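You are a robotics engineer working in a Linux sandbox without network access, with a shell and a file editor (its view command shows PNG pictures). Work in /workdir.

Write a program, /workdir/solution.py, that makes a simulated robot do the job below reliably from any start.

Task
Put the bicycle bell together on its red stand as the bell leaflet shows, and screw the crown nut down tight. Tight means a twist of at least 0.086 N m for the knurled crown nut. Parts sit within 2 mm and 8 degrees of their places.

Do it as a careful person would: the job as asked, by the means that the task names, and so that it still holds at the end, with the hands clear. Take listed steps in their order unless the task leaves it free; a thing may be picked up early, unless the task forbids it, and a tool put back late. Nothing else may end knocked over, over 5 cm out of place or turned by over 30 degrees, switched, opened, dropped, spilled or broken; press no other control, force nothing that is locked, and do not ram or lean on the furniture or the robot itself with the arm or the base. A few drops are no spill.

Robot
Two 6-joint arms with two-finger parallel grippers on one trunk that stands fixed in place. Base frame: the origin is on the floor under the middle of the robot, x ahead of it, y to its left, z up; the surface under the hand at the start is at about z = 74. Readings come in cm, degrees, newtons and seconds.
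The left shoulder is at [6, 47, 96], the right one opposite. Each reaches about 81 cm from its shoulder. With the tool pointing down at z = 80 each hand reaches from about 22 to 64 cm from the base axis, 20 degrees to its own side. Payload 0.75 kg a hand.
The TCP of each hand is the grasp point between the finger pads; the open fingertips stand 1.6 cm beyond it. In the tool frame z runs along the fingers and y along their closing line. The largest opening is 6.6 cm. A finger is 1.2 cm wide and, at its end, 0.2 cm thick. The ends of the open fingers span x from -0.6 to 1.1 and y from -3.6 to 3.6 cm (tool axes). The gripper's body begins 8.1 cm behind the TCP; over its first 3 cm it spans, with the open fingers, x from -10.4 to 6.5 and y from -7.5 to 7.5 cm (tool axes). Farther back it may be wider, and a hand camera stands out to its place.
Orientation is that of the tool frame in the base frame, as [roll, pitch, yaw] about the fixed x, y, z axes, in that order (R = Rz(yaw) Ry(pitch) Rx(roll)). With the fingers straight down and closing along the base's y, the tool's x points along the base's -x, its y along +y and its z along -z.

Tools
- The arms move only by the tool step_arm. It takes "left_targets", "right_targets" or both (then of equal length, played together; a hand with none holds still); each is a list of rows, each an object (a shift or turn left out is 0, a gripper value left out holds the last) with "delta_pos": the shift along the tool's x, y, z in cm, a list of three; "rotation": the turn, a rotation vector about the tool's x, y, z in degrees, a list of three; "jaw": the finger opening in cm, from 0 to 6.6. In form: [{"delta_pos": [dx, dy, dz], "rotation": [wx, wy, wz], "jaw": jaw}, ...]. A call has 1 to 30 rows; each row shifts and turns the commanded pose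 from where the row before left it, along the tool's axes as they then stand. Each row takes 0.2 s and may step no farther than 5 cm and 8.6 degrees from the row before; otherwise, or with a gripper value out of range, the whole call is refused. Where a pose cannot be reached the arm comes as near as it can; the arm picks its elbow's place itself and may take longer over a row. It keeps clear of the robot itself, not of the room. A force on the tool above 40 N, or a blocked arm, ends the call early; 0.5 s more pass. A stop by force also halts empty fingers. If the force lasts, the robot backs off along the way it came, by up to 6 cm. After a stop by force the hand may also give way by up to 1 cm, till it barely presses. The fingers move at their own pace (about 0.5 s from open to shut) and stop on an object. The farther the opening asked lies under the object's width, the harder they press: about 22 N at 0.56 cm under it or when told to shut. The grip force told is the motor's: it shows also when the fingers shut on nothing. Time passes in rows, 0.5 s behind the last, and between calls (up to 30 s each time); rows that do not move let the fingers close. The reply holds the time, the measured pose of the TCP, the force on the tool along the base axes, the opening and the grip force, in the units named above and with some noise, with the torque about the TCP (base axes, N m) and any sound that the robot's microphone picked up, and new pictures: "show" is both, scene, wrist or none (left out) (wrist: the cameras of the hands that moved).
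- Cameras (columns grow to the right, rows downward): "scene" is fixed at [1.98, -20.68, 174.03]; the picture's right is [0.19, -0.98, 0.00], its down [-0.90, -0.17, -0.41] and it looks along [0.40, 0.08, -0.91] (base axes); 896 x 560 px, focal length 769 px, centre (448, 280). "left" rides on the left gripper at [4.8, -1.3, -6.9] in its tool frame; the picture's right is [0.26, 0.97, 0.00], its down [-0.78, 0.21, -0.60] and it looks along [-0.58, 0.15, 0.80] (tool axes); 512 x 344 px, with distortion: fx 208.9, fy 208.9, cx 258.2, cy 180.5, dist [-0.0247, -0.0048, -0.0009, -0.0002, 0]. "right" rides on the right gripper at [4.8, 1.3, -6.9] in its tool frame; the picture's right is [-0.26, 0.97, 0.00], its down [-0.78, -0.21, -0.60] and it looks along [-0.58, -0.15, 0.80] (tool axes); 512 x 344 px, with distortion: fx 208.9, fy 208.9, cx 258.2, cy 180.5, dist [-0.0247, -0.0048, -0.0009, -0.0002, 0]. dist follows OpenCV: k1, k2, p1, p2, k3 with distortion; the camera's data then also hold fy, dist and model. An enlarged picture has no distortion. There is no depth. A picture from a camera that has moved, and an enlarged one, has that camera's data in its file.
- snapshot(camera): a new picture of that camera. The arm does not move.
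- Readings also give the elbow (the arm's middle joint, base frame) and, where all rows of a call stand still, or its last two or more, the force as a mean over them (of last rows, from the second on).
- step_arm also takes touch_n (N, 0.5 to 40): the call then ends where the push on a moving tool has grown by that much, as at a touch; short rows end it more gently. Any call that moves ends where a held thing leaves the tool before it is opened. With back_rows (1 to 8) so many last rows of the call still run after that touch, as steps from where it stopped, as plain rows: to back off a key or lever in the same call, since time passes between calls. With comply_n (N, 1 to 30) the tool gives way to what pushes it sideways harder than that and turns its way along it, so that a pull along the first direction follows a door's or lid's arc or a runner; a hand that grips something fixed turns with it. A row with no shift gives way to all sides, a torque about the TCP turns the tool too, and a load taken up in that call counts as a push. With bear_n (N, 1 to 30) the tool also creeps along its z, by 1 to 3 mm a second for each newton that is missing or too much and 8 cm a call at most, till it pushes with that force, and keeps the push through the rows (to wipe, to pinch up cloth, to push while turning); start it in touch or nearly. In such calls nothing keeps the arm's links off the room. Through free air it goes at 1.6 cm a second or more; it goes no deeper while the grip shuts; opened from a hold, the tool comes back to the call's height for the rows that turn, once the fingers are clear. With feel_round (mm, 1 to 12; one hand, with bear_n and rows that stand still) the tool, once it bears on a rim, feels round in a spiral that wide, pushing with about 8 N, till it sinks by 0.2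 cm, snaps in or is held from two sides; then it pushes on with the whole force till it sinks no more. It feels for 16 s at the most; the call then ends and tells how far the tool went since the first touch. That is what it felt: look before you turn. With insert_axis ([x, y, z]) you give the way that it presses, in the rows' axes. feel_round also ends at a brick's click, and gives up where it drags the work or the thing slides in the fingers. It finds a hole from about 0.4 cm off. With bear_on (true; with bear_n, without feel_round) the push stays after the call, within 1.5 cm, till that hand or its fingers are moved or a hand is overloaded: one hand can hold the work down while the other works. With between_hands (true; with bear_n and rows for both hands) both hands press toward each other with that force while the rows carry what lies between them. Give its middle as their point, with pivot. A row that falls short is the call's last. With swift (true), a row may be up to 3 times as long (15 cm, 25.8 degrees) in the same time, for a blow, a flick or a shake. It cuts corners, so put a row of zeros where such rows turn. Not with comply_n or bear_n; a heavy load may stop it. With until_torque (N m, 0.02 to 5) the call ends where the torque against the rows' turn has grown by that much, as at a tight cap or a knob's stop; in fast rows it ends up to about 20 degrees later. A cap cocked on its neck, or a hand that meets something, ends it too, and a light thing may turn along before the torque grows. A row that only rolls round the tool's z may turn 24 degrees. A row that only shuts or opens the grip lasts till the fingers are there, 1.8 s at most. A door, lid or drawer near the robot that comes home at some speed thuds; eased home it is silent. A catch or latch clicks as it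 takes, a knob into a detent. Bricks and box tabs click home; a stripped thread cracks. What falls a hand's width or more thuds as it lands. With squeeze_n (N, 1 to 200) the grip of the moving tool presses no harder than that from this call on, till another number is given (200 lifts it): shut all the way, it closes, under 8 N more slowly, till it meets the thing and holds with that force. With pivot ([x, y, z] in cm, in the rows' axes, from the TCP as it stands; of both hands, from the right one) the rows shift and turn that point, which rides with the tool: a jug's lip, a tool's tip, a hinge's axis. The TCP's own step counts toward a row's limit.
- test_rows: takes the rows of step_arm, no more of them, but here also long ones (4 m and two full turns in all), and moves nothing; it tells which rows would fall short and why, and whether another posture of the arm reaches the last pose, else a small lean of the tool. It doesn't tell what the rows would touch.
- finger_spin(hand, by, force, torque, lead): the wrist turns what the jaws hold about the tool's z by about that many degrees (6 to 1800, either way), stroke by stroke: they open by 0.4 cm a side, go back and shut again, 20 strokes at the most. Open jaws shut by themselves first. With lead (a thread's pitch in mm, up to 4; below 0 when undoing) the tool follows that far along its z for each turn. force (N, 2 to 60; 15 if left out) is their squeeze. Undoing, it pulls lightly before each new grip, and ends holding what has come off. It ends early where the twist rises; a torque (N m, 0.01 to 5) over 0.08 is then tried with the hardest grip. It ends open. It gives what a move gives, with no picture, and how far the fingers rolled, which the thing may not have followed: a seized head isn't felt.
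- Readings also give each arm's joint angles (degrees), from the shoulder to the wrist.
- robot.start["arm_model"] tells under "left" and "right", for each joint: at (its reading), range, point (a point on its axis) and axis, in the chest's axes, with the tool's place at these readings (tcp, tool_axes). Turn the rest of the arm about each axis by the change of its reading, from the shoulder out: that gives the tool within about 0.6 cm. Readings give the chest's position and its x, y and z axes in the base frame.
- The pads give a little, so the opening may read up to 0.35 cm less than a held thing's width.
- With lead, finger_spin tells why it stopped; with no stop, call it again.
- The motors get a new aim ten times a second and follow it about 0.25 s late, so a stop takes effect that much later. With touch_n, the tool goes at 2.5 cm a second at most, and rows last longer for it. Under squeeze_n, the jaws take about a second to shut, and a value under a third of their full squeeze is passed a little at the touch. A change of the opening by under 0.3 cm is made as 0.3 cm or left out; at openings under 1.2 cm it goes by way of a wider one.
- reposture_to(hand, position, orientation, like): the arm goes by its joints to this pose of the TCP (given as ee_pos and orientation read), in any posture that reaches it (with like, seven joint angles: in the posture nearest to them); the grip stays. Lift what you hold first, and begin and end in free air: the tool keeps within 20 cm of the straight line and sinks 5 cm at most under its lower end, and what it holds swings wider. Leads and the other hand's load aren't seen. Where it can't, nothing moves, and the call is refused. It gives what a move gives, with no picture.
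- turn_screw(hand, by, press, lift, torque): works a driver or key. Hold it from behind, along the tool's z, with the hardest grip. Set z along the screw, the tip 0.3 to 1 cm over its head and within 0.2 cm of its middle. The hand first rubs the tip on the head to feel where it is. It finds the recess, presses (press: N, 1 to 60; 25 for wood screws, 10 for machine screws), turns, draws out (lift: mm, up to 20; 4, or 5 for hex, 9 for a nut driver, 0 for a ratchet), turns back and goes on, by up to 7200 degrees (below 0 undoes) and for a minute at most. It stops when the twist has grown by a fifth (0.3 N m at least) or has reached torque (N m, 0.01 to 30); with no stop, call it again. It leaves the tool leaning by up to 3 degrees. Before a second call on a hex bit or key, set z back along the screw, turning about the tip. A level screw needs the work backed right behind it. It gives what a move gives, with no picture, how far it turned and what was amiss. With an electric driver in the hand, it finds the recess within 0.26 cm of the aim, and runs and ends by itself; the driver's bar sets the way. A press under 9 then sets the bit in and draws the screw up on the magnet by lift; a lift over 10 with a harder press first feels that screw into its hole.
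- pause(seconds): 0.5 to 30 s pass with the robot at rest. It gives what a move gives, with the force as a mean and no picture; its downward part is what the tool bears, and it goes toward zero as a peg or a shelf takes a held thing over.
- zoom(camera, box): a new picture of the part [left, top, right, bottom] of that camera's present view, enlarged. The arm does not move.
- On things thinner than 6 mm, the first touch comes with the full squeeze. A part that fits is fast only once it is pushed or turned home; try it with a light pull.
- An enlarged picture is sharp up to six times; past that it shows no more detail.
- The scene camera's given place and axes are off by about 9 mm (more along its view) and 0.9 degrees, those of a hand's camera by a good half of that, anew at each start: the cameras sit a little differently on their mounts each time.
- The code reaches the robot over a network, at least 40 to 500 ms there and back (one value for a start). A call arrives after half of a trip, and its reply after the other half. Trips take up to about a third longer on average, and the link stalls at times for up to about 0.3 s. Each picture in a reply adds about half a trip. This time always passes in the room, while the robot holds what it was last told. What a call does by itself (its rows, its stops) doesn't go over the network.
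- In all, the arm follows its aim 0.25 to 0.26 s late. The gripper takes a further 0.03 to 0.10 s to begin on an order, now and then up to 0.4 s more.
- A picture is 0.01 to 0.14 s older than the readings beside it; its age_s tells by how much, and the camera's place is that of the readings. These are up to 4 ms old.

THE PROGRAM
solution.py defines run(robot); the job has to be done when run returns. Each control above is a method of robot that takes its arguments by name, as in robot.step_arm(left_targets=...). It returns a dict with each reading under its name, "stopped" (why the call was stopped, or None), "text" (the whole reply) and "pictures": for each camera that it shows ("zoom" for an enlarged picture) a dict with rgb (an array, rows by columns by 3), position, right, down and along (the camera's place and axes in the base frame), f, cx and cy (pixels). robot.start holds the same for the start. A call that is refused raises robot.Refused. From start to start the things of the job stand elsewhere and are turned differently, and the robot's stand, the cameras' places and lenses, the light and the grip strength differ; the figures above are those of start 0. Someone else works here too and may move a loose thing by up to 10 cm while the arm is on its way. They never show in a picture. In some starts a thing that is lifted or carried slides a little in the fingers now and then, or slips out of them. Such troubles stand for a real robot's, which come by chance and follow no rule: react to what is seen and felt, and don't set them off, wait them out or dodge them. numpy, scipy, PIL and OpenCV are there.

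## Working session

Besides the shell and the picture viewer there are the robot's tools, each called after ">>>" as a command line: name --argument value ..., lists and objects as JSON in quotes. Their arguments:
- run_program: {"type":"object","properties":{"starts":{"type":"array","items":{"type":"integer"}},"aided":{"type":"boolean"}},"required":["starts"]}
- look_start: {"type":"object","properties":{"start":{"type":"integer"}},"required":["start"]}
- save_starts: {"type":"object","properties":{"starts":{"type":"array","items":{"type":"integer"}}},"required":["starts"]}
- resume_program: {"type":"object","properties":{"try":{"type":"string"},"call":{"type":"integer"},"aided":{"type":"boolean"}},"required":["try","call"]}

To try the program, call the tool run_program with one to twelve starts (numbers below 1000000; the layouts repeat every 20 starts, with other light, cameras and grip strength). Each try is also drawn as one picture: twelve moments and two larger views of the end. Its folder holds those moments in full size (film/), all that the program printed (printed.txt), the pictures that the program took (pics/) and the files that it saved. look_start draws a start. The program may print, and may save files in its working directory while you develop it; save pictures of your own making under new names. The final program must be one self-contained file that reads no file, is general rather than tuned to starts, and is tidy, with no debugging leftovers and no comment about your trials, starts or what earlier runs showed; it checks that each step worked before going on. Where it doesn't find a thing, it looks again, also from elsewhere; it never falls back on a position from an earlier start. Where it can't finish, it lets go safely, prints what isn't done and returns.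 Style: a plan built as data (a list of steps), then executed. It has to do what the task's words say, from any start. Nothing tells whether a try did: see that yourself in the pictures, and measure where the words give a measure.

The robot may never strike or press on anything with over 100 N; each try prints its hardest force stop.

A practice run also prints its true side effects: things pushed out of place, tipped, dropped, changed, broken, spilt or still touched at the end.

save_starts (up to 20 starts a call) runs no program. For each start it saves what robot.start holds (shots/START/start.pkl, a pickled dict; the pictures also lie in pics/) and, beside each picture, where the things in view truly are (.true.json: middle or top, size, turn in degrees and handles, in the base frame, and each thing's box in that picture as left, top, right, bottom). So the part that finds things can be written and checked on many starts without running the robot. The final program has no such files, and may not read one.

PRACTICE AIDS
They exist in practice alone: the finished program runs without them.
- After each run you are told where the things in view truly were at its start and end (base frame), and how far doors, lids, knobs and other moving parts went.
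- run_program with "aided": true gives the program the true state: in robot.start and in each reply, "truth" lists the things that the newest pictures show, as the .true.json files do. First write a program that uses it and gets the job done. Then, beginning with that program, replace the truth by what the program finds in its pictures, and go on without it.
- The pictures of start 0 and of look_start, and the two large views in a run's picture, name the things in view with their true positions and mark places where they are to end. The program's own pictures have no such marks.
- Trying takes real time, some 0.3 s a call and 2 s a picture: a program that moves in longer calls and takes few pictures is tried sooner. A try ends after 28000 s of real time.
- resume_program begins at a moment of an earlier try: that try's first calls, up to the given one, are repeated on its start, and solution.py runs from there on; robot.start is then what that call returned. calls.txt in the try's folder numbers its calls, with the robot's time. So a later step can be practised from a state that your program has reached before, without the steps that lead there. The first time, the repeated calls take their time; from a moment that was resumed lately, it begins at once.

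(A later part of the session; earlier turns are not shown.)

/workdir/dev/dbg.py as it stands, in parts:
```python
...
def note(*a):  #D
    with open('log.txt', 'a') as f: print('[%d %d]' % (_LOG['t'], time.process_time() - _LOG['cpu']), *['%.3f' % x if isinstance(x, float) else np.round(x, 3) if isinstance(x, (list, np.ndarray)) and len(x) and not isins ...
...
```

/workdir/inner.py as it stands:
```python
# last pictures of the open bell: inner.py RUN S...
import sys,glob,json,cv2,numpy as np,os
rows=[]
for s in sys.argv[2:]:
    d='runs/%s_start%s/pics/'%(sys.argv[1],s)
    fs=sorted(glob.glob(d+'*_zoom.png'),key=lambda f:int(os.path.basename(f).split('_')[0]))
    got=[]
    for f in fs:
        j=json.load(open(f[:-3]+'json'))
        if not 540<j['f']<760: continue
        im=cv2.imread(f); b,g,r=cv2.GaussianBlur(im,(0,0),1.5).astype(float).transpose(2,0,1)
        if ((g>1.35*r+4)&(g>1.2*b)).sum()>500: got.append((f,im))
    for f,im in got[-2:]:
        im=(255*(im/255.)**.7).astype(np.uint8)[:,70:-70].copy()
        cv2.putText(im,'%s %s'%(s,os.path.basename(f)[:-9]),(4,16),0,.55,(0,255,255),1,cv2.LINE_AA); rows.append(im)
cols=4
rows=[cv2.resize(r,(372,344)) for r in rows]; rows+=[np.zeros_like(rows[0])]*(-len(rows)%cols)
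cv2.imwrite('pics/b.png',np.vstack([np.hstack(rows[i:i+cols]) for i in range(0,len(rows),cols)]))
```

>>> run_program --starts '[965,966,967,968,969,970,971,972,973,974,975,976]' --aided false

```text
start 965: the program ran to its end; ended at 2847 s after 1524 calls; force stops 0; side effects: none; picture: runs/059_start965/film.png
truly, at the start (base frame, cm): thumb lever middle [39.5, -28.3, 74.7], turned 163.0 degrees; return spring middle [35.1, -11.7, 75.2], turned 140.0 degrees; white gear middle [40.5, 12.5, 75.9], turned -90.0 degrees; brass pinion middle [40.5, 20.0, 76.0], turned -90.0 degrees; green rotor middle [48.5, 13.5, 76.2], turned -90.0 degrees; striker ring middle [48.8, 21.0, 75.9], turned -90.0 degrees; striker ring middle [55.6, 21.0, 75.9], turned -90.0 degrees; chrome dome middle [59.5, -10.1, 76.0], turned 110.0 degrees; knurled crown nut middle [40.1, -5.8, 75.5], turned -83.0 degrees; bell stand middle [49.0, 1.0, 79.7], turned -90.0 degrees; bell board middle [48.0, 1.0, 75.1], turned -90.0 degrees
truly, at the end (base frame, cm): thumb lever middle [46.5, -0.3, 81.8], turned -89.0 degrees; return spring middle [48.9, -0.7, 81.7], turned -180.0 degrees; white gear middle [48.9, 2.5, 81.5], turned -20.0 degrees; brass pinion middle [49.0, 1.0, 81.7], turned 13.0 degrees; green rotor middle [49.0, 1.0, 82.5], turned -92.0 degrees; striker ring middle [49.0, 2.5, 82.5], turned -47.0 degrees; chrome dome middle [49.0, 1.0, 82.7], turned 85.0 degrees; knurled crown nut middle [49.0, 1.0, 84.4], turned -180.0 degrees; cage nut middle [59.0, -51.5, 76.1], turned -90.0 degrees; cage nut middle [59.0, -58.0, 76.1], turned -90.0 degrees; worn pulley middle [60.0, -65.5, 76.1], turned -90.0 degrees
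Setback (fit the lever): the lever lies badly in the fingers
Setback (fit the lever): the lever lies badly in the fingers
Setback (fit the lever): the lever lies badly in the fingers
The bell is put together and its nut is tight.

start 966: the program ran to its end; ended at 1986 s after 1238 calls; force stops 0; side effects: none; picture: runs/059_start966/film.png
truly, at the start (base frame, cm): thumb lever middle [36.1, -10.0, 75.6], turned 171.0 degrees; return spring middle [36.6, 14.6, 75.2], turned -149.0 degrees; white gear middle [40.5, 17.5, 75.9], turned -90.0 degrees; brass pinion middle [40.5, 25.0, 76.0], turned -90.0 degrees; green rotor middle [48.5, 18.5, 76.2], turned -90.0 degrees; striker ring middle [48.8, 26.0, 75.9], turned -90.0 degrees; striker ring middle [55.6, 26.0, 75.9], turned -90.0 degrees; chrome dome middle [55.3, -26.7, 75.1], turned 36.0 degrees; knurled crown nut middle [49.2, -12.9, 75.5], turned 58.0 degrees; bell stand middle [49.0, 6.0, 79.7], turned -90.0 degrees; bell board middle [48.0, 6.0, 75.1], turned -90.0 degrees
truly, at the end (base frame, cm): thumb lever middle [46.4, 4.8, 81.8], turned -89.0 degrees; return spring middle [48.8, 4.4, 81.7], turned 0.0 degrees; white gear middle [48.8, 7.6, 81.5], turned 8.0 degrees; brass pinion middle [48.9, 6.1, 81.7], turned 90.0 degrees; green rotor middle [48.9, 6.1, 82.5], turned -90.0 degrees; striker ring middle [48.8, 7.6, 82.5], turned -44.0 degrees; striker ring middle [48.9, 4.6, 82.5], turned 135.0 degrees; chrome dome middle [48.9, 6.1, 82.7], turned -39.0 degrees; knurled crown nut middle [48.9, 6.1, 84.4], turned -73.0 degrees; cage nut middle [59.0, -46.5, 76.1], turned -90.0 degrees; cage nut middle [59.0, -53.0, 76.1], turned -90.0 degrees; worn pulley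 middle [60.0, -60.5, 76.1], turned -90.0 degrees
Setback (calibrate the right arm): the stand was not seen well enough
The bell is put together and its nut is tight.

start 967: the program ran to its end; ended at 2094 s after 1282 calls; force stops 0; side effects: none; picture: runs/059_start967/film.png
truly, at the start (base frame, cm): thumb lever middle [42.9, -19.5, 75.6], turned 160.0 degrees; white gear middle [30.5, 17.5, 75.9], turned -90.0 degrees; brass pinion middle [30.5, 25.0, 76.0], turned -90.0 degrees; green rotor middle [38.5, 18.5, 76.2], turned -90.0 degrees; striker ring middle [38.8, 26.0, 75.9], turned -90.0 degrees; striker ring middle [45.6, 26.0, 75.9], turned -90.0 degrees; chrome dome middle [46.0, -7.4, 76.0], turned 126.0 degrees; knurled crown nut middle [49.8, -15.1, 75.5], turned -171.0 degrees; bell stand middle [39.0, 6.0, 79.7], turned -90.0 degrees; bell board middle [38.0, 6.0, 75.1], turned -90.0 degrees; bell leaflet middle [65.0, -21.5, 87.3], turned -90.0 degrees
truly, at the end (base frame, cm): thumb lever middle [36.5, 4.7, 81.8], turned -88.0 degrees; white gear middle [38.9, 7.6, 81.5], turned 172.0 degrees; brass pinion middle [39.0, 6.1, 81.7], turned 100.0 degrees; green rotor middle [39.0, 6.1, 82.5], turned -89.0 degrees; striker ring middle [39.0, 7.5, 82.5], turned -46.0 degrees; striker ring middle [39.1, 4.6, 82.5], turned -2.0 degrees; chrome dome middle [39.0, 6.1, 82.7], turned 118.0 degrees; knurled crown nut middle [39.0, 6.1, 84.4], turned -126.0 degrees; cage nut middle [49.0, -46.5, 76.1], turned -90.0 degrees; cage nut middle [49.0, -53.0, 76.1], turned -90.0 degrees; worn pulley middle [50.0, -60.5, 76.1], turned -90.0 degrees; dust shield middle [55.5, -46.5, 75.9], turned -90.0 degrees; dust shield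 middle [55.5, -53.0, 75.9], turned -90.0 degrees; pulley middle [50.5, -69.0, 76.1], turned -90.0 degrees; dust shield middle [62.0, -46.5, 75.9], turned -90.0 degrees; dust shield middle [62.0, -53.0, 75.9], turned -90.0 degrees
The bell is put together and its nut is tight.

start 968: the program ran to its end; ended at 2407 s after 1385 calls; force stops 0; side effects: none; picture: runs/059_start968/film.png
truly, at the start (base frame, cm): thumb lever middle [44.8, -24.6, 74.7], turned 74.0 degrees; return spring middle [39.6, -16.2, 75.2], turned 34.0 degrees; white gear middle [35.5, 17.5, 75.9], turned -90.0 degrees; brass pinion middle [35.5, 25.0, 76.0], turned -90.0 degrees; green rotor middle [43.5, 18.5, 76.2], turned -90.0 degrees; striker ring middle [43.8, 26.0, 75.9], turned -90.0 degrees; striker ring middle [50.6, 26.0, 75.9], turned -90.0 degrees; chrome dome middle [54.6, 6.7, 76.0], turned 164.0 degrees; knurled crown nut middle [51.2, -14.2, 75.5], turned 30.0 degrees; bell stand middle [44.0, 6.0, 79.7], turned -90.0 degrees; bell board middle [43.0, 6.0, 75.1], turned -90.0 degrees; folded orange t-shirt middle [72.5, 34.2, 77.1], turned -89.0 degrees; bell leaflet middle [70.0, -21.5, 87.3], turned -90.0 degrees; folded orange t-shirt middle [73.0, 34.8, 75.0], turned -91.0 degrees; orange t-shirt middle [73.7, 11.5, 76.6], its own corners (two of the hem, then the upper outer ends) [[71.4, 17.0, 74.6], [76.1, 14.5, 74.2], [70.3, 10.6, 74.1], [88.3, 11.7, 74.7]], the middle of its top edge [77.5, 7.6, 74.2], 20% lying open
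truly, at the end (base frame, cm): thumb lever middle [41.5, 4.7, 81.8], turned -87.0 degrees; white gear middle [43.8, 7.6, 81.5], turned 8.0 degrees; brass pinion middle [43.9, 6.1, 81.7], turned 90.0 degrees; green rotor middle [43.9, 6.1, 82.5], turned -90.0 degrees; striker ring middle [44.0, 7.6, 82.5], turned -46.0 degrees; striker ring middle [43.9, 4.7, 82.5], turned 135.0 degrees; chrome dome middle [43.9, 6.1, 82.7], turned -163.0 degrees; knurled crown nut middle [43.9, 6.1, 84.4], turned -171.0 degrees; cage nut middle [54.0, -46.5, 76.1], turned -90.0 degrees; cage nut middle [54.0, -53.0, 76.1], turned -90.0 degrees; worn pulley middle [55.0, -60.5, 76.1], turned -90.0 degrees; dust shield middle [60.5, -46.5, 75.9], turned -90.0 degrees; dust shield middle [60.5, -53.0, 75.9], turned -90.0 degrees; pulley middle [55.5, -69.0, 76.1], turned -90.0 degrees
Setback (fit the lever): the lever lies badly in the fingers
The bell is put together and its nut is tight.

start 969: the program ran to its end; ended at 2670 s after 1477 calls; force stops 0; side effects: none; picture: runs/059_start969/film.png
truly, at the start (base frame, cm): thumb lever middle [41.9, 15.3, 75.6], turned 164.0 degrees; return spring middle [29.2, -6.6, 74.3], turned 100.0 degrees; white gear middle [35.5, 7.5, 75.9], turned -90.0 degrees; brass pinion middle [35.5, 15.0, 76.0], turned -90.0 degrees; green rotor middle [43.5, 8.5, 76.2], turned -90.0 degrees; striker ring middle [43.8, 16.0, 75.9], turned -90.0 degrees; striker ring middle [50.6, 16.0, 75.9], turned -90.0 degrees; chrome dome middle [44.3, -16.4, 76.0], turned -107.0 degrees; knurled crown nut middle [28.8, -13.2, 74.6], turned 167.0 degrees; bell stand middle [44.0, -4.0, 79.7], turned -90.0 degrees; bell board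 middle [43.0, -4.0, 75.1], turned -90.0 degrees; orange t-shirt middle [73.7, 1.5, 76.6], its own corners (two of the hem, then the upper outer ends) [[71.4, 7.0, 74.6], [76.1, 4.5, 74.2], [70.3, 0.6, 74.1], [88.3, 1.7, 74.7]], the middle of its top edge [77.5, -2.4, 74.2], 20% lying open
truly, at the end (base frame, cm): thumb lever middle [41.4, -5.4, 81.8], turned -90.0 degrees; white gear middle [43.8, -2.6, 81.5], turned -57.0 degrees; brass pinion middle [43.9, -4.1, 81.7], turned 61.0 degrees; green rotor middle [44.0, -4.1, 82.5], turned -90.0 degrees; striker ring middle [43.9, -2.5, 82.5], turned -45.0 degrees; striker ring middle [43.9, -5.6, 82.5], turned 158.0 degrees; chrome dome middle [43.9, -4.0, 82.7], turned 8.0 degrees; knurled crown nut middle [43.9, -4.1, 84.4], turned -18.0 degrees; cage nut middle [54.0, -56.5, 76.1], turned -90.0 degrees; cage nut middle [54.0, -63.0, 76.1], turned -90.0 degrees; dust shield middle [60.5, -56.5, 75.9], turned -90.0 degrees; worn pulley middle [55.0, -70.5, 76.1], turned -90.0 degrees; dust shield middle [60.5, -63.0, 75.9], turned -90.0 degrees
The bell is put together and its nut is tight.

start 970: the program ran to its end; ended at 2251 s after 1314 calls; force stops 0; side effects: none; picture: runs/059_start970/film.png
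truly, at the start (base frame, cm): thumb lever middle [41.2, -15.7, 75.6], turned -110.0 degrees; return spring middle [31.0, -6.1, 75.2], turned 13.0 degrees; white gear middle [35.5, 7.5, 75.9], turned -90.0 degrees; brass pinion middle [35.5, 15.0, 76.0], turned -90.0 degrees; green rotor middle [43.5, 8.5, 76.2], turned -90.0 degrees; striker ring middle [43.8, 16.0, 75.9], turned -90.0 degrees; striker ring middle [50.6, 16.0, 75.9], turned -90.0 degrees; chrome dome middle [31.7, -34.1, 75.1], turned -58.0 degrees; knurled crown nut middle [35.9, -19.0, 76.4], turned -169.0 degrees; bell stand middle [44.0, -4.0, 79.7], turned -90.0 degrees; bell board middle [43.0, -4.0, 75.1], turned -90.0 degrees
truly, at the end (base frame, cm): thumb lever middle [41.4, -5.4, 81.8], turned -88.0 degrees; return spring middle [43.8, -5.8, 81.7], turned 0.0 degrees; white gear middle [43.8, -2.6, 81.6], turned -58.0 degrees; brass pinion middle [43.9, -4.1, 81.7], turned 13.0 degrees; green rotor middle [43.9, -4.1, 82.5], turned -90.0 degrees; striker ring middle [43.9, -2.6, 82.5], turned -47.0 degrees; chrome dome middle [43.9, -4.1, 82.7], turned 158.0 degrees; knurled crown nut middle [43.9, -4.1, 84.4], turned 33.0 degrees; cage nut middle [54.0, -56.5, 76.1], turned -90.0 degrees; cage nut middle [54.0, -63.0, 76.1], turned -90.0 degrees; dust shield middle [60.5, -56.5, 75.9], turned -90.0 degrees; worn pulley middle [55.0, -70.5, 76.1], turned -90.0 degrees; dust shield middle [60.5, -63.0, 75.9], turned -90.0 degrees
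The bell is put together and its nut is tight.

start 971: the program ran to its end; ended at 2484 s after 1362 calls; force stops 0; side effects: none; picture: runs/059_start971/film.png
truly, at the start (base frame, cm): thumb lever middle [52.1, 10.3, 75.6], turned -127.0 degrees; return spring middle [44.3, -29.9, 75.2], turned 75.0 degrees; white gear middle [35.5, 7.5, 75.9], turned -90.0 degrees; brass pinion middle [35.5, 15.0, 76.0], turned -90.0 degrees; green rotor middle [43.5, 8.5, 76.2], turned -90.0 degrees; striker ring middle [43.8, 16.0, 75.9], turned -90.0 degrees; striker ring middle [50.6, 16.0, 75.9], turned -90.0 degrees; chrome dome middle [51.2, -16.2, 76.0], turned 28.0 degrees; knurled crown nut middle [31.8, -2.5, 75.5], turned 27.0 degrees; bell stand middle [44.0, -4.0, 79.7], turned -90.0 degrees; bell board middle [43.0, -4.0, 75.1], turned -90.0 degrees
truly, at the end (base frame, cm): thumb lever middle [41.4, -5.5, 81.8], turned -88.0 degrees; white gear middle [43.8, -2.6, 81.5], turned -58.0 degrees; brass pinion middle [43.9, -4.1, 81.7], turned 106.0 degrees; green rotor middle [43.9, -4.1, 82.5], turned -91.0 degrees; striker ring middle [43.9, -2.7, 82.5], turned -49.0 degrees; striker ring middle [43.7, -5.6, 82.5], turned 157.0 degrees; chrome dome middle [43.9, -4.1, 82.7], turned 62.0 degrees; knurled crown nut middle [43.9, -4.1, 84.4], turned -70.0 degrees; cage nut middle [54.0, -56.5, 76.1], turned -90.0 degrees; cage nut middle [54.0, -63.0, 76.1], turned -90.0 degrees; dust shield middle [60.5, -56.5, 75.9], turned -90.0 degrees; worn pulley middle [55.0, -70.5, 76.1], turned -90.0 degrees; dust shield middle [60.5, -63.0, 75.9], turned -90.0 degrees
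The bell is put together and its nut is tight.

start 972: the program ran to its end; ended at 2004 s after 1225 calls; force stops 0; side effects: none; picture: runs/059_start972/film.png
truly, at the start (base frame, cm): thumb lever middle [33.2, -21.3, 75.2], turned -121.0 degrees; return spring middle [32.7, -10.2, 75.2], turned 137.0 degrees; white gear middle [35.5, 17.5, 75.9], turned -90.0 degrees; brass pinion middle [35.5, 25.0, 76.0], turned -90.0 degrees; green rotor middle [43.5, 18.5, 76.2], turned -90.0 degrees; striker ring middle [43.8, 26.0, 75.9], turned -90.0 degrees; striker ring middle [50.6, 26.0, 75.9], turned -90.0 degrees; chrome dome middle [52.2, 20.0, 76.0], turned -71.0 degrees; knurled crown nut middle [42.1, -11.1, 75.5], turned 121.0 degrees; bell stand middle [44.0, 6.0, 79.7], turned -90.0 degrees; bell board middle [43.0, 6.0, 75.1], turned -90.0 degrees
truly, at the end (base frame, cm): thumb lever middle [41.4, 4.8, 81.8], turned -91.0 degrees; return spring middle [43.8, 4.4, 81.7], turned 0.0 degrees; white gear middle [43.8, 7.6, 81.5], turned 7.0 degrees; brass pinion middle [44.0, 6.1, 81.7], turned -33.0 degrees; green rotor middle [43.9, 6.1, 82.5], turned -91.0 degrees; striker ring middle [43.9, 7.7, 82.5], turned -45.0 degrees; chrome dome middle [43.9, 6.1, 82.7], turned -91.0 degrees; knurled crown nut middle [43.9, 6.1, 84.4], turned -37.0 degrees; cage nut middle [54.0, -46.5, 76.1], turned -90.0 degrees; cage nut middle [54.0, -53.0, 76.1], turned -90.0 degrees; worn pulley middle [55.0, -60.5, 76.1], turned -90.0 degrees; dust shield middle [60.5, -46.5, 75.9], turned -90.0 degrees; dust shield middle [60.5, -53.0, 75.9], turned -90.0 degrees; pulley middle [55.5, -69.0, 76.1], turned -90.0 degrees
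The bell is put together and its nut is tight.

start 973: the program ran to its end; ended at 2689 s after 1527 calls; force stops 0; side effects: none; picture: runs/059_start973/film.png
truly, at the start (base frame, cm): thumb lever middle [33.0, -22.5, 75.6], turned -177.0 degrees; return spring middle [28.9, -0.2, 75.2], turned -128.0 degrees; white gear middle [30.5, 12.5, 75.9], turned -90.0 degrees; brass pinion middle [30.5, 20.0, 76.0], turned -90.0 degrees; green rotor middle [38.5, 13.5, 76.2], turned -90.0 degrees; striker ring middle [38.8, 21.0, 75.9], turned -90.0 degrees; striker ring middle [45.6, 21.0, 75.9], turned -90.0 degrees; chrome dome middle [45.6, -19.0, 76.0], turned -109.0 degrees; knurled crown nut middle [48.8, -5.0, 75.5], turned 161.0 degrees; bell stand middle [39.0, 1.0, 79.7], turned -90.0 degrees; bell board middle [38.0, 1.0, 75.1], turned -90.0 degrees; bell leaflet middle [65.0, -26.5, 87.3], turned -90.0 degrees
truly, at the end (base frame, cm): thumb lever middle [36.4, -0.2, 81.8], turned -90.0 degrees; return spring middle [38.8, -0.6, 81.7], turned 0.0 degrees; white gear middle [38.8, 2.6, 81.5], turned -17.0 degrees; brass pinion middle [38.9, 1.1, 81.7], turned 38.0 degrees; green rotor middle [38.9, 1.1, 82.5], turned -90.0 degrees; striker ring middle [38.8, 2.6, 82.5], turned -68.0 degrees; striker ring middle [38.9, -0.4, 82.5], turned 67.0 degrees; chrome dome middle [38.9, 1.0, 82.7], turned 103.0 degrees; knurled crown nut middle [38.9, 1.1, 84.4], turned 42.0 degrees; cage nut middle [49.0, -51.5, 76.1], turned -90.0 degrees; cage nut middle [49.0, -58.0, 76.1], turned -90.0 degrees; dust shield middle [55.5, -51.5, 75.9], turned -90.0 degrees; worn pulley middle [50.0, -65.5, 76.1], turned -90.0 degrees; dust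 shield middle [55.5, -58.0, 75.9], turned -90.0 degrees; dust shield middle [62.0, -51.5, 75.9], turned -90.0 degrees; pulley middle [50.5, -74.0, 76.1], turned -90.0 degrees
Setback (fit the spring): stopped in row 24 (right hand): the held thing left the tool; the commanded pose
The bell is put together and its nut is tight.

start 974: the program ran to its end; ended at 2084 s after 1248 calls; force stops 0; side effects: none; picture: runs/059_start974/film.png
truly, at the start (base frame, cm): thumb lever middle [29.9, -3.8, 75.6], turned 77.0 degrees; return spring middle [35.7, -37.2, 74.3], turned -96.0 degrees; white gear middle [30.5, 2.5, 75.9], turned -90.0 degrees; brass pinion middle [30.5, 10.0, 76.0], turned -90.0 degrees; green rotor middle [38.5, 3.5, 76.2], turned -90.0 degrees; striker ring middle [38.8, 11.0, 75.9], turned -90.0 degrees; striker ring middle [45.6, 11.0, 75.9], turned -90.0 degrees; chrome dome middle [45.0, -34.3, 76.0], turned -135.0 degrees; knurled crown nut middle [52.7, -12.0, 74.8], turned -85.0 degrees; bell stand middle [39.0, -9.0, 79.7], turned -90.0 degrees; bell board middle [38.0, -9.0, 75.1], turned -90.0 degrees; folded orange t-shirt middle [67.5, 19.2, 77.1], turned -89.0 degrees; folded orange t-shirt middle [68.0, 19.9, 75.0], turned -91.0 degrees
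truly, at the end (base frame, cm): thumb lever middle [36.5, -10.4, 81.8], turned -88.0 degrees; white gear middle [38.8, -7.6, 81.5], turned -107.0 degrees; brass pinion middle [38.9, -9.1, 81.7], turned -89.0 degrees; green rotor middle [38.9, -9.0, 82.5], turned -90.0 degrees; striker ring middle [38.9, -7.5, 82.5], turned -46.0 degrees; striker ring middle [38.9, -10.5, 82.5], turned 157.0 degrees; chrome dome middle [38.9, -9.1, 82.7], turned 59.0 degrees; knurled crown nut middle [38.9, -9.1, 84.4], turned -117.0 degrees; cage nut middle [49.0, -61.5, 76.1], turned -90.0 degrees; cage nut middle [49.0, -68.0, 76.1], turned -90.0 degrees; dust shield middle [55.5, -61.5, 75.9], turned -90.0 degrees; bell leaflet middle [65.0, -36.5, 87.3], turned -90.0 degrees; dust shield middle [55.5, -68.0, 75.9], turned -90.0 degrees; worn pulley middle [50.0, -75.5, 76.1], turned -90.0 degrees; dust shield middle [62.0, -61.5, 75.9], turned -90.0 degrees
The bell is put together and its nut is tight.

start 975: the program ran to its end; ended at 2042 s after 1334 calls; force stops 0; side effects: none; picture: runs/059_start975/film.png
truly, at the start (base frame, cm): thumb lever middle [49.3, 13.0, 75.6], turned -156.0 degrees; return spring middle [32.1, -20.3, 75.2], turned -13.0 degrees; white gear middle [35.5, 7.5, 75.9], turned -90.0 degrees; brass pinion middle [35.5, 15.0, 76.0], turned -90.0 degrees; green rotor middle [43.5, 8.5, 76.2], turned -90.0 degrees; striker ring middle [43.8, 16.0, 75.9], turned -90.0 degrees; striker ring middle [50.6, 16.0, 75.9], turned -90.0 degrees; chrome dome middle [56.3, 2.8, 75.9], turned 71.0 degrees; knurled crown nut middle [50.6, -17.0, 75.5], turned -35.0 degrees; bell stand middle [44.0, -4.0, 79.7], turned -90.0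 degrees; bell board middle [43.0, -4.0, 75.1], turned -90.0 degrees
truly, at the end (base frame, cm): thumb lever middle [41.4, -5.5, 81.8], turned -89.0 degrees; return spring middle [43.8, -5.8, 81.7], turned 0.0 degrees; white gear middle [43.8, -2.7, 81.5], turned -57.0 degrees; brass pinion middle [43.8, -4.2, 81.7], turned -65.0 degrees; green rotor middle [43.8, -4.2, 82.5], turned -91.0 degrees; striker ring middle [43.9, -2.7, 82.5], turned -46.0 degrees; striker ring middle [43.8, -5.6, 82.5], turned 157.0 degrees; chrome dome middle [43.9, -4.2, 82.7], turned 19.0 degrees; knurled crown nut middle [43.9, -4.2, 84.4], turned -49.0 degrees; cage nut middle [54.0, -56.5, 76.1], turned -90.0 degrees; cage nut middle [54.0, -63.0, 76.1], turned -90.0 degrees; dust shield middle [60.5, -56.5, 75.9], turned -90.0 degrees; worn pulley middle [55.0, -70.5, 76.1], turned -90.0 degrees; dust shield middle [60.5, -63.0, 75.9], turned -90.0 degrees
The bell is put together and its nut is tight.

start 976: the program ran to its end; ended at 2195 s after 1369 calls; force stops 0; side effects: none; picture: runs/059_start976/film.png
truly, at the start (base frame, cm): thumb lever middle [43.5, -25.6, 75.5], turned -2.0 degrees; return spring middle [52.3, -26.1, 74.3], turned -144.0 degrees; white gear middle [40.5, 12.5, 75.9], turned -90.0 degrees; brass pinion middle [40.5, 20.0, 76.0], turned -90.0 degrees; green rotor middle [48.5, 13.5, 76.2], turned -90.0 degrees; striker ring middle [48.8, 21.0, 75.9], turned -90.0 degrees; striker ring middle [55.6, 21.0, 75.9], turned -90.0 degrees; chrome dome middle [36.1, 6.0, 76.0], turned -169.0 degrees; knurled crown nut middle [36.8, -16.9, 75.5], turned -153.0 degrees; bell stand middle [49.0, 1.0, 79.7], turned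 -90.0 degrees; bell board middle [48.0, 1.0, 75.1], turned -90.0 degrees
truly, at the end (base frame, cm): thumb lever middle [46.4, -0.3, 81.8], turned -89.0 degrees; return spring middle [48.8, -0.6, 81.7], turned -180.0 degrees; white gear middle [48.9, 2.6, 81.5], turned -10.0 degrees; brass pinion middle [49.0, 1.0, 81.7], turned 11.0 degrees; green rotor middle [48.9, 1.1, 82.5], turned -89.0 degrees; striker ring middle [48.9, 2.6, 82.5], turned -45.0 degrees; striker ring middle [49.0, -0.3, 82.5], turned 159.0 degrees; chrome dome middle [49.0, 1.1, 82.7], turned -178.0 degrees; knurled crown nut middle [48.9, 1.1, 84.4], turned 50.0 degrees; cage nut middle [59.0, -51.5, 76.1], turned -90.0 degrees; cage nut middle [59.0, -58.0, 76.1], turned -90.0 degrees; worn pulley middle [60.0, -65.5, 76.1], turned -90.0 degrees
The bell is put together and its nut is tight.
```

```bash
cd /workdir && sed -i 's/got\[-2:\]/got[-1:]/' inner.py && python3 inner.py 059 965 966 967 968 969 970 971 972 973 974 975 976; cmp solution.py runs/059_start976/solution.py && echo "solution.py is the tried program"; python3 unused.py; grep -c "_LOG\|note(\|spy(\|truth\|pickle\|open(" solution.py
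```

```text
solution.py is the tried program
unused def run
undefined []
0
```

View /workdir/pics/b.png

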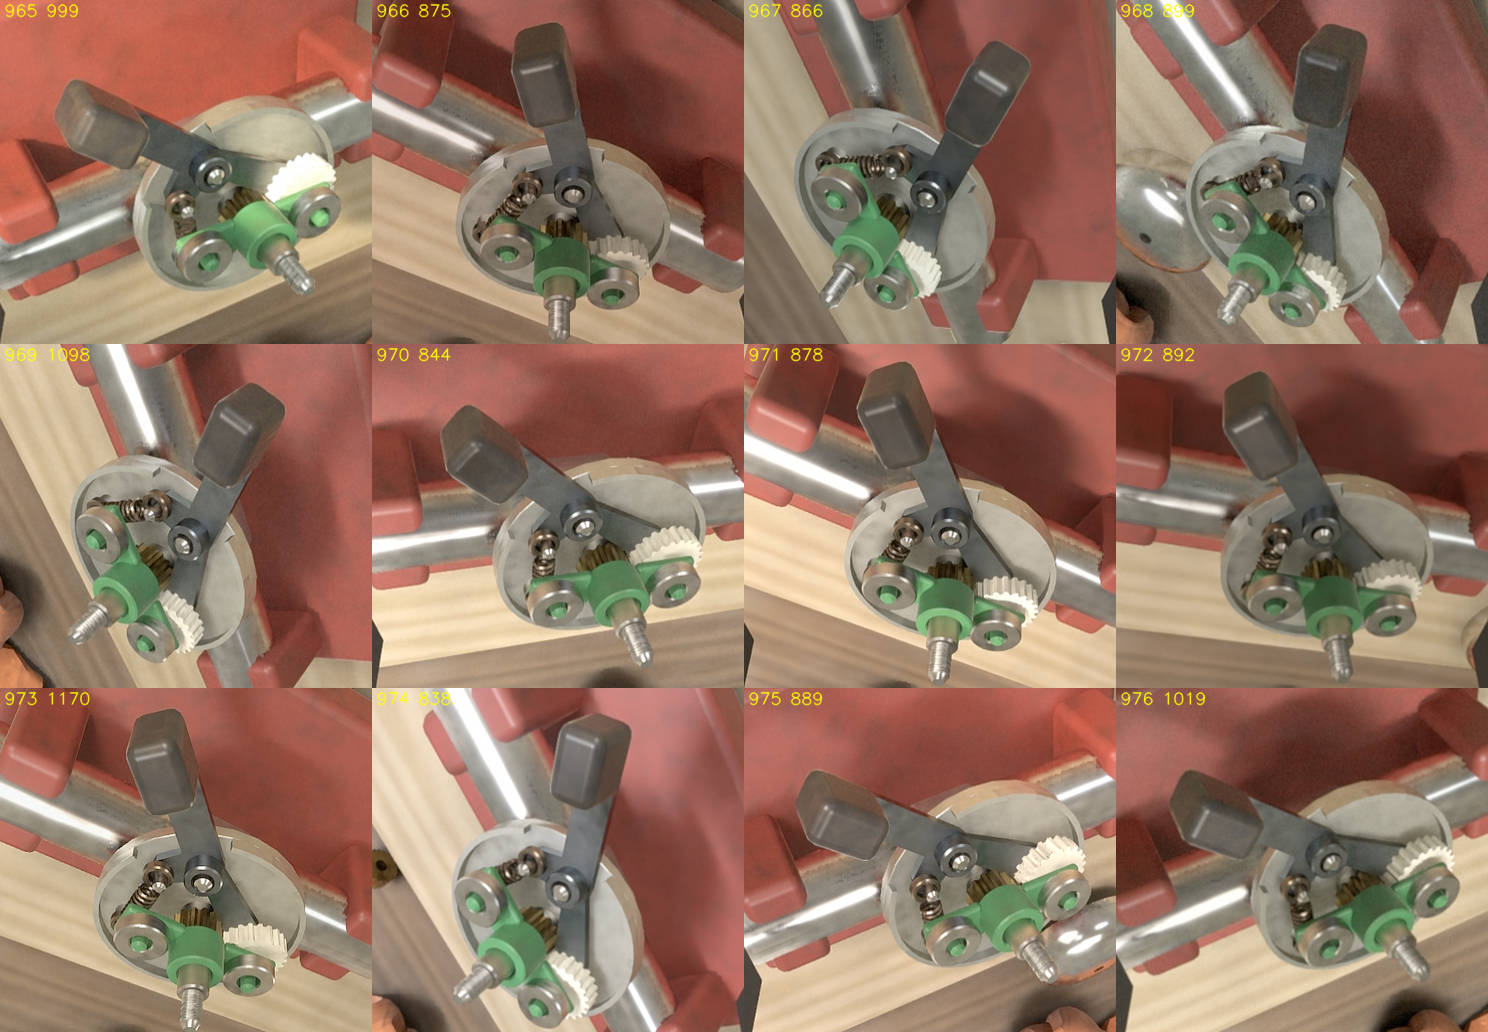

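View /workdir/runs/059_start973/film.png

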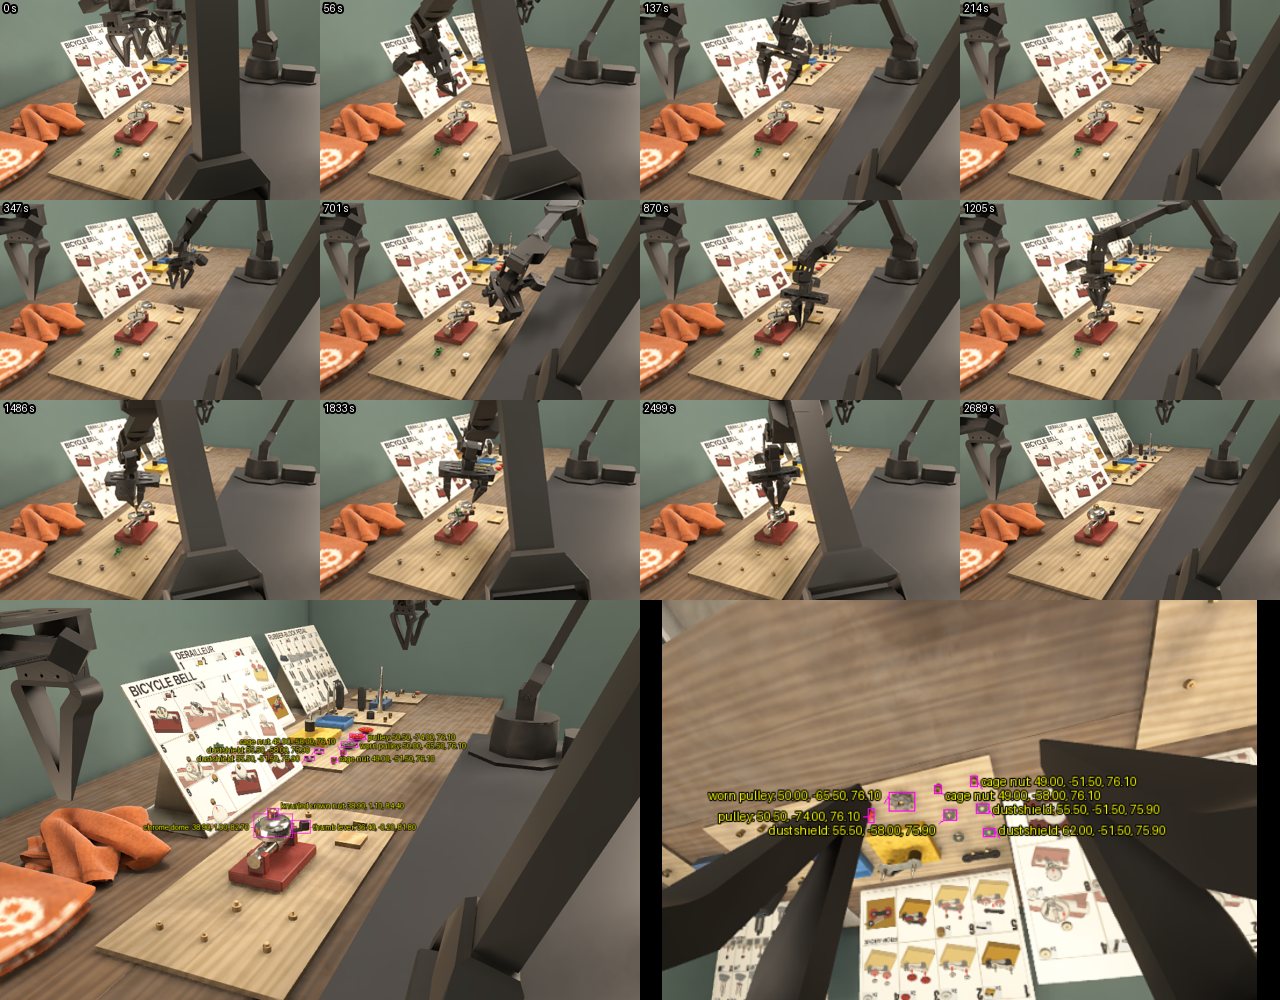

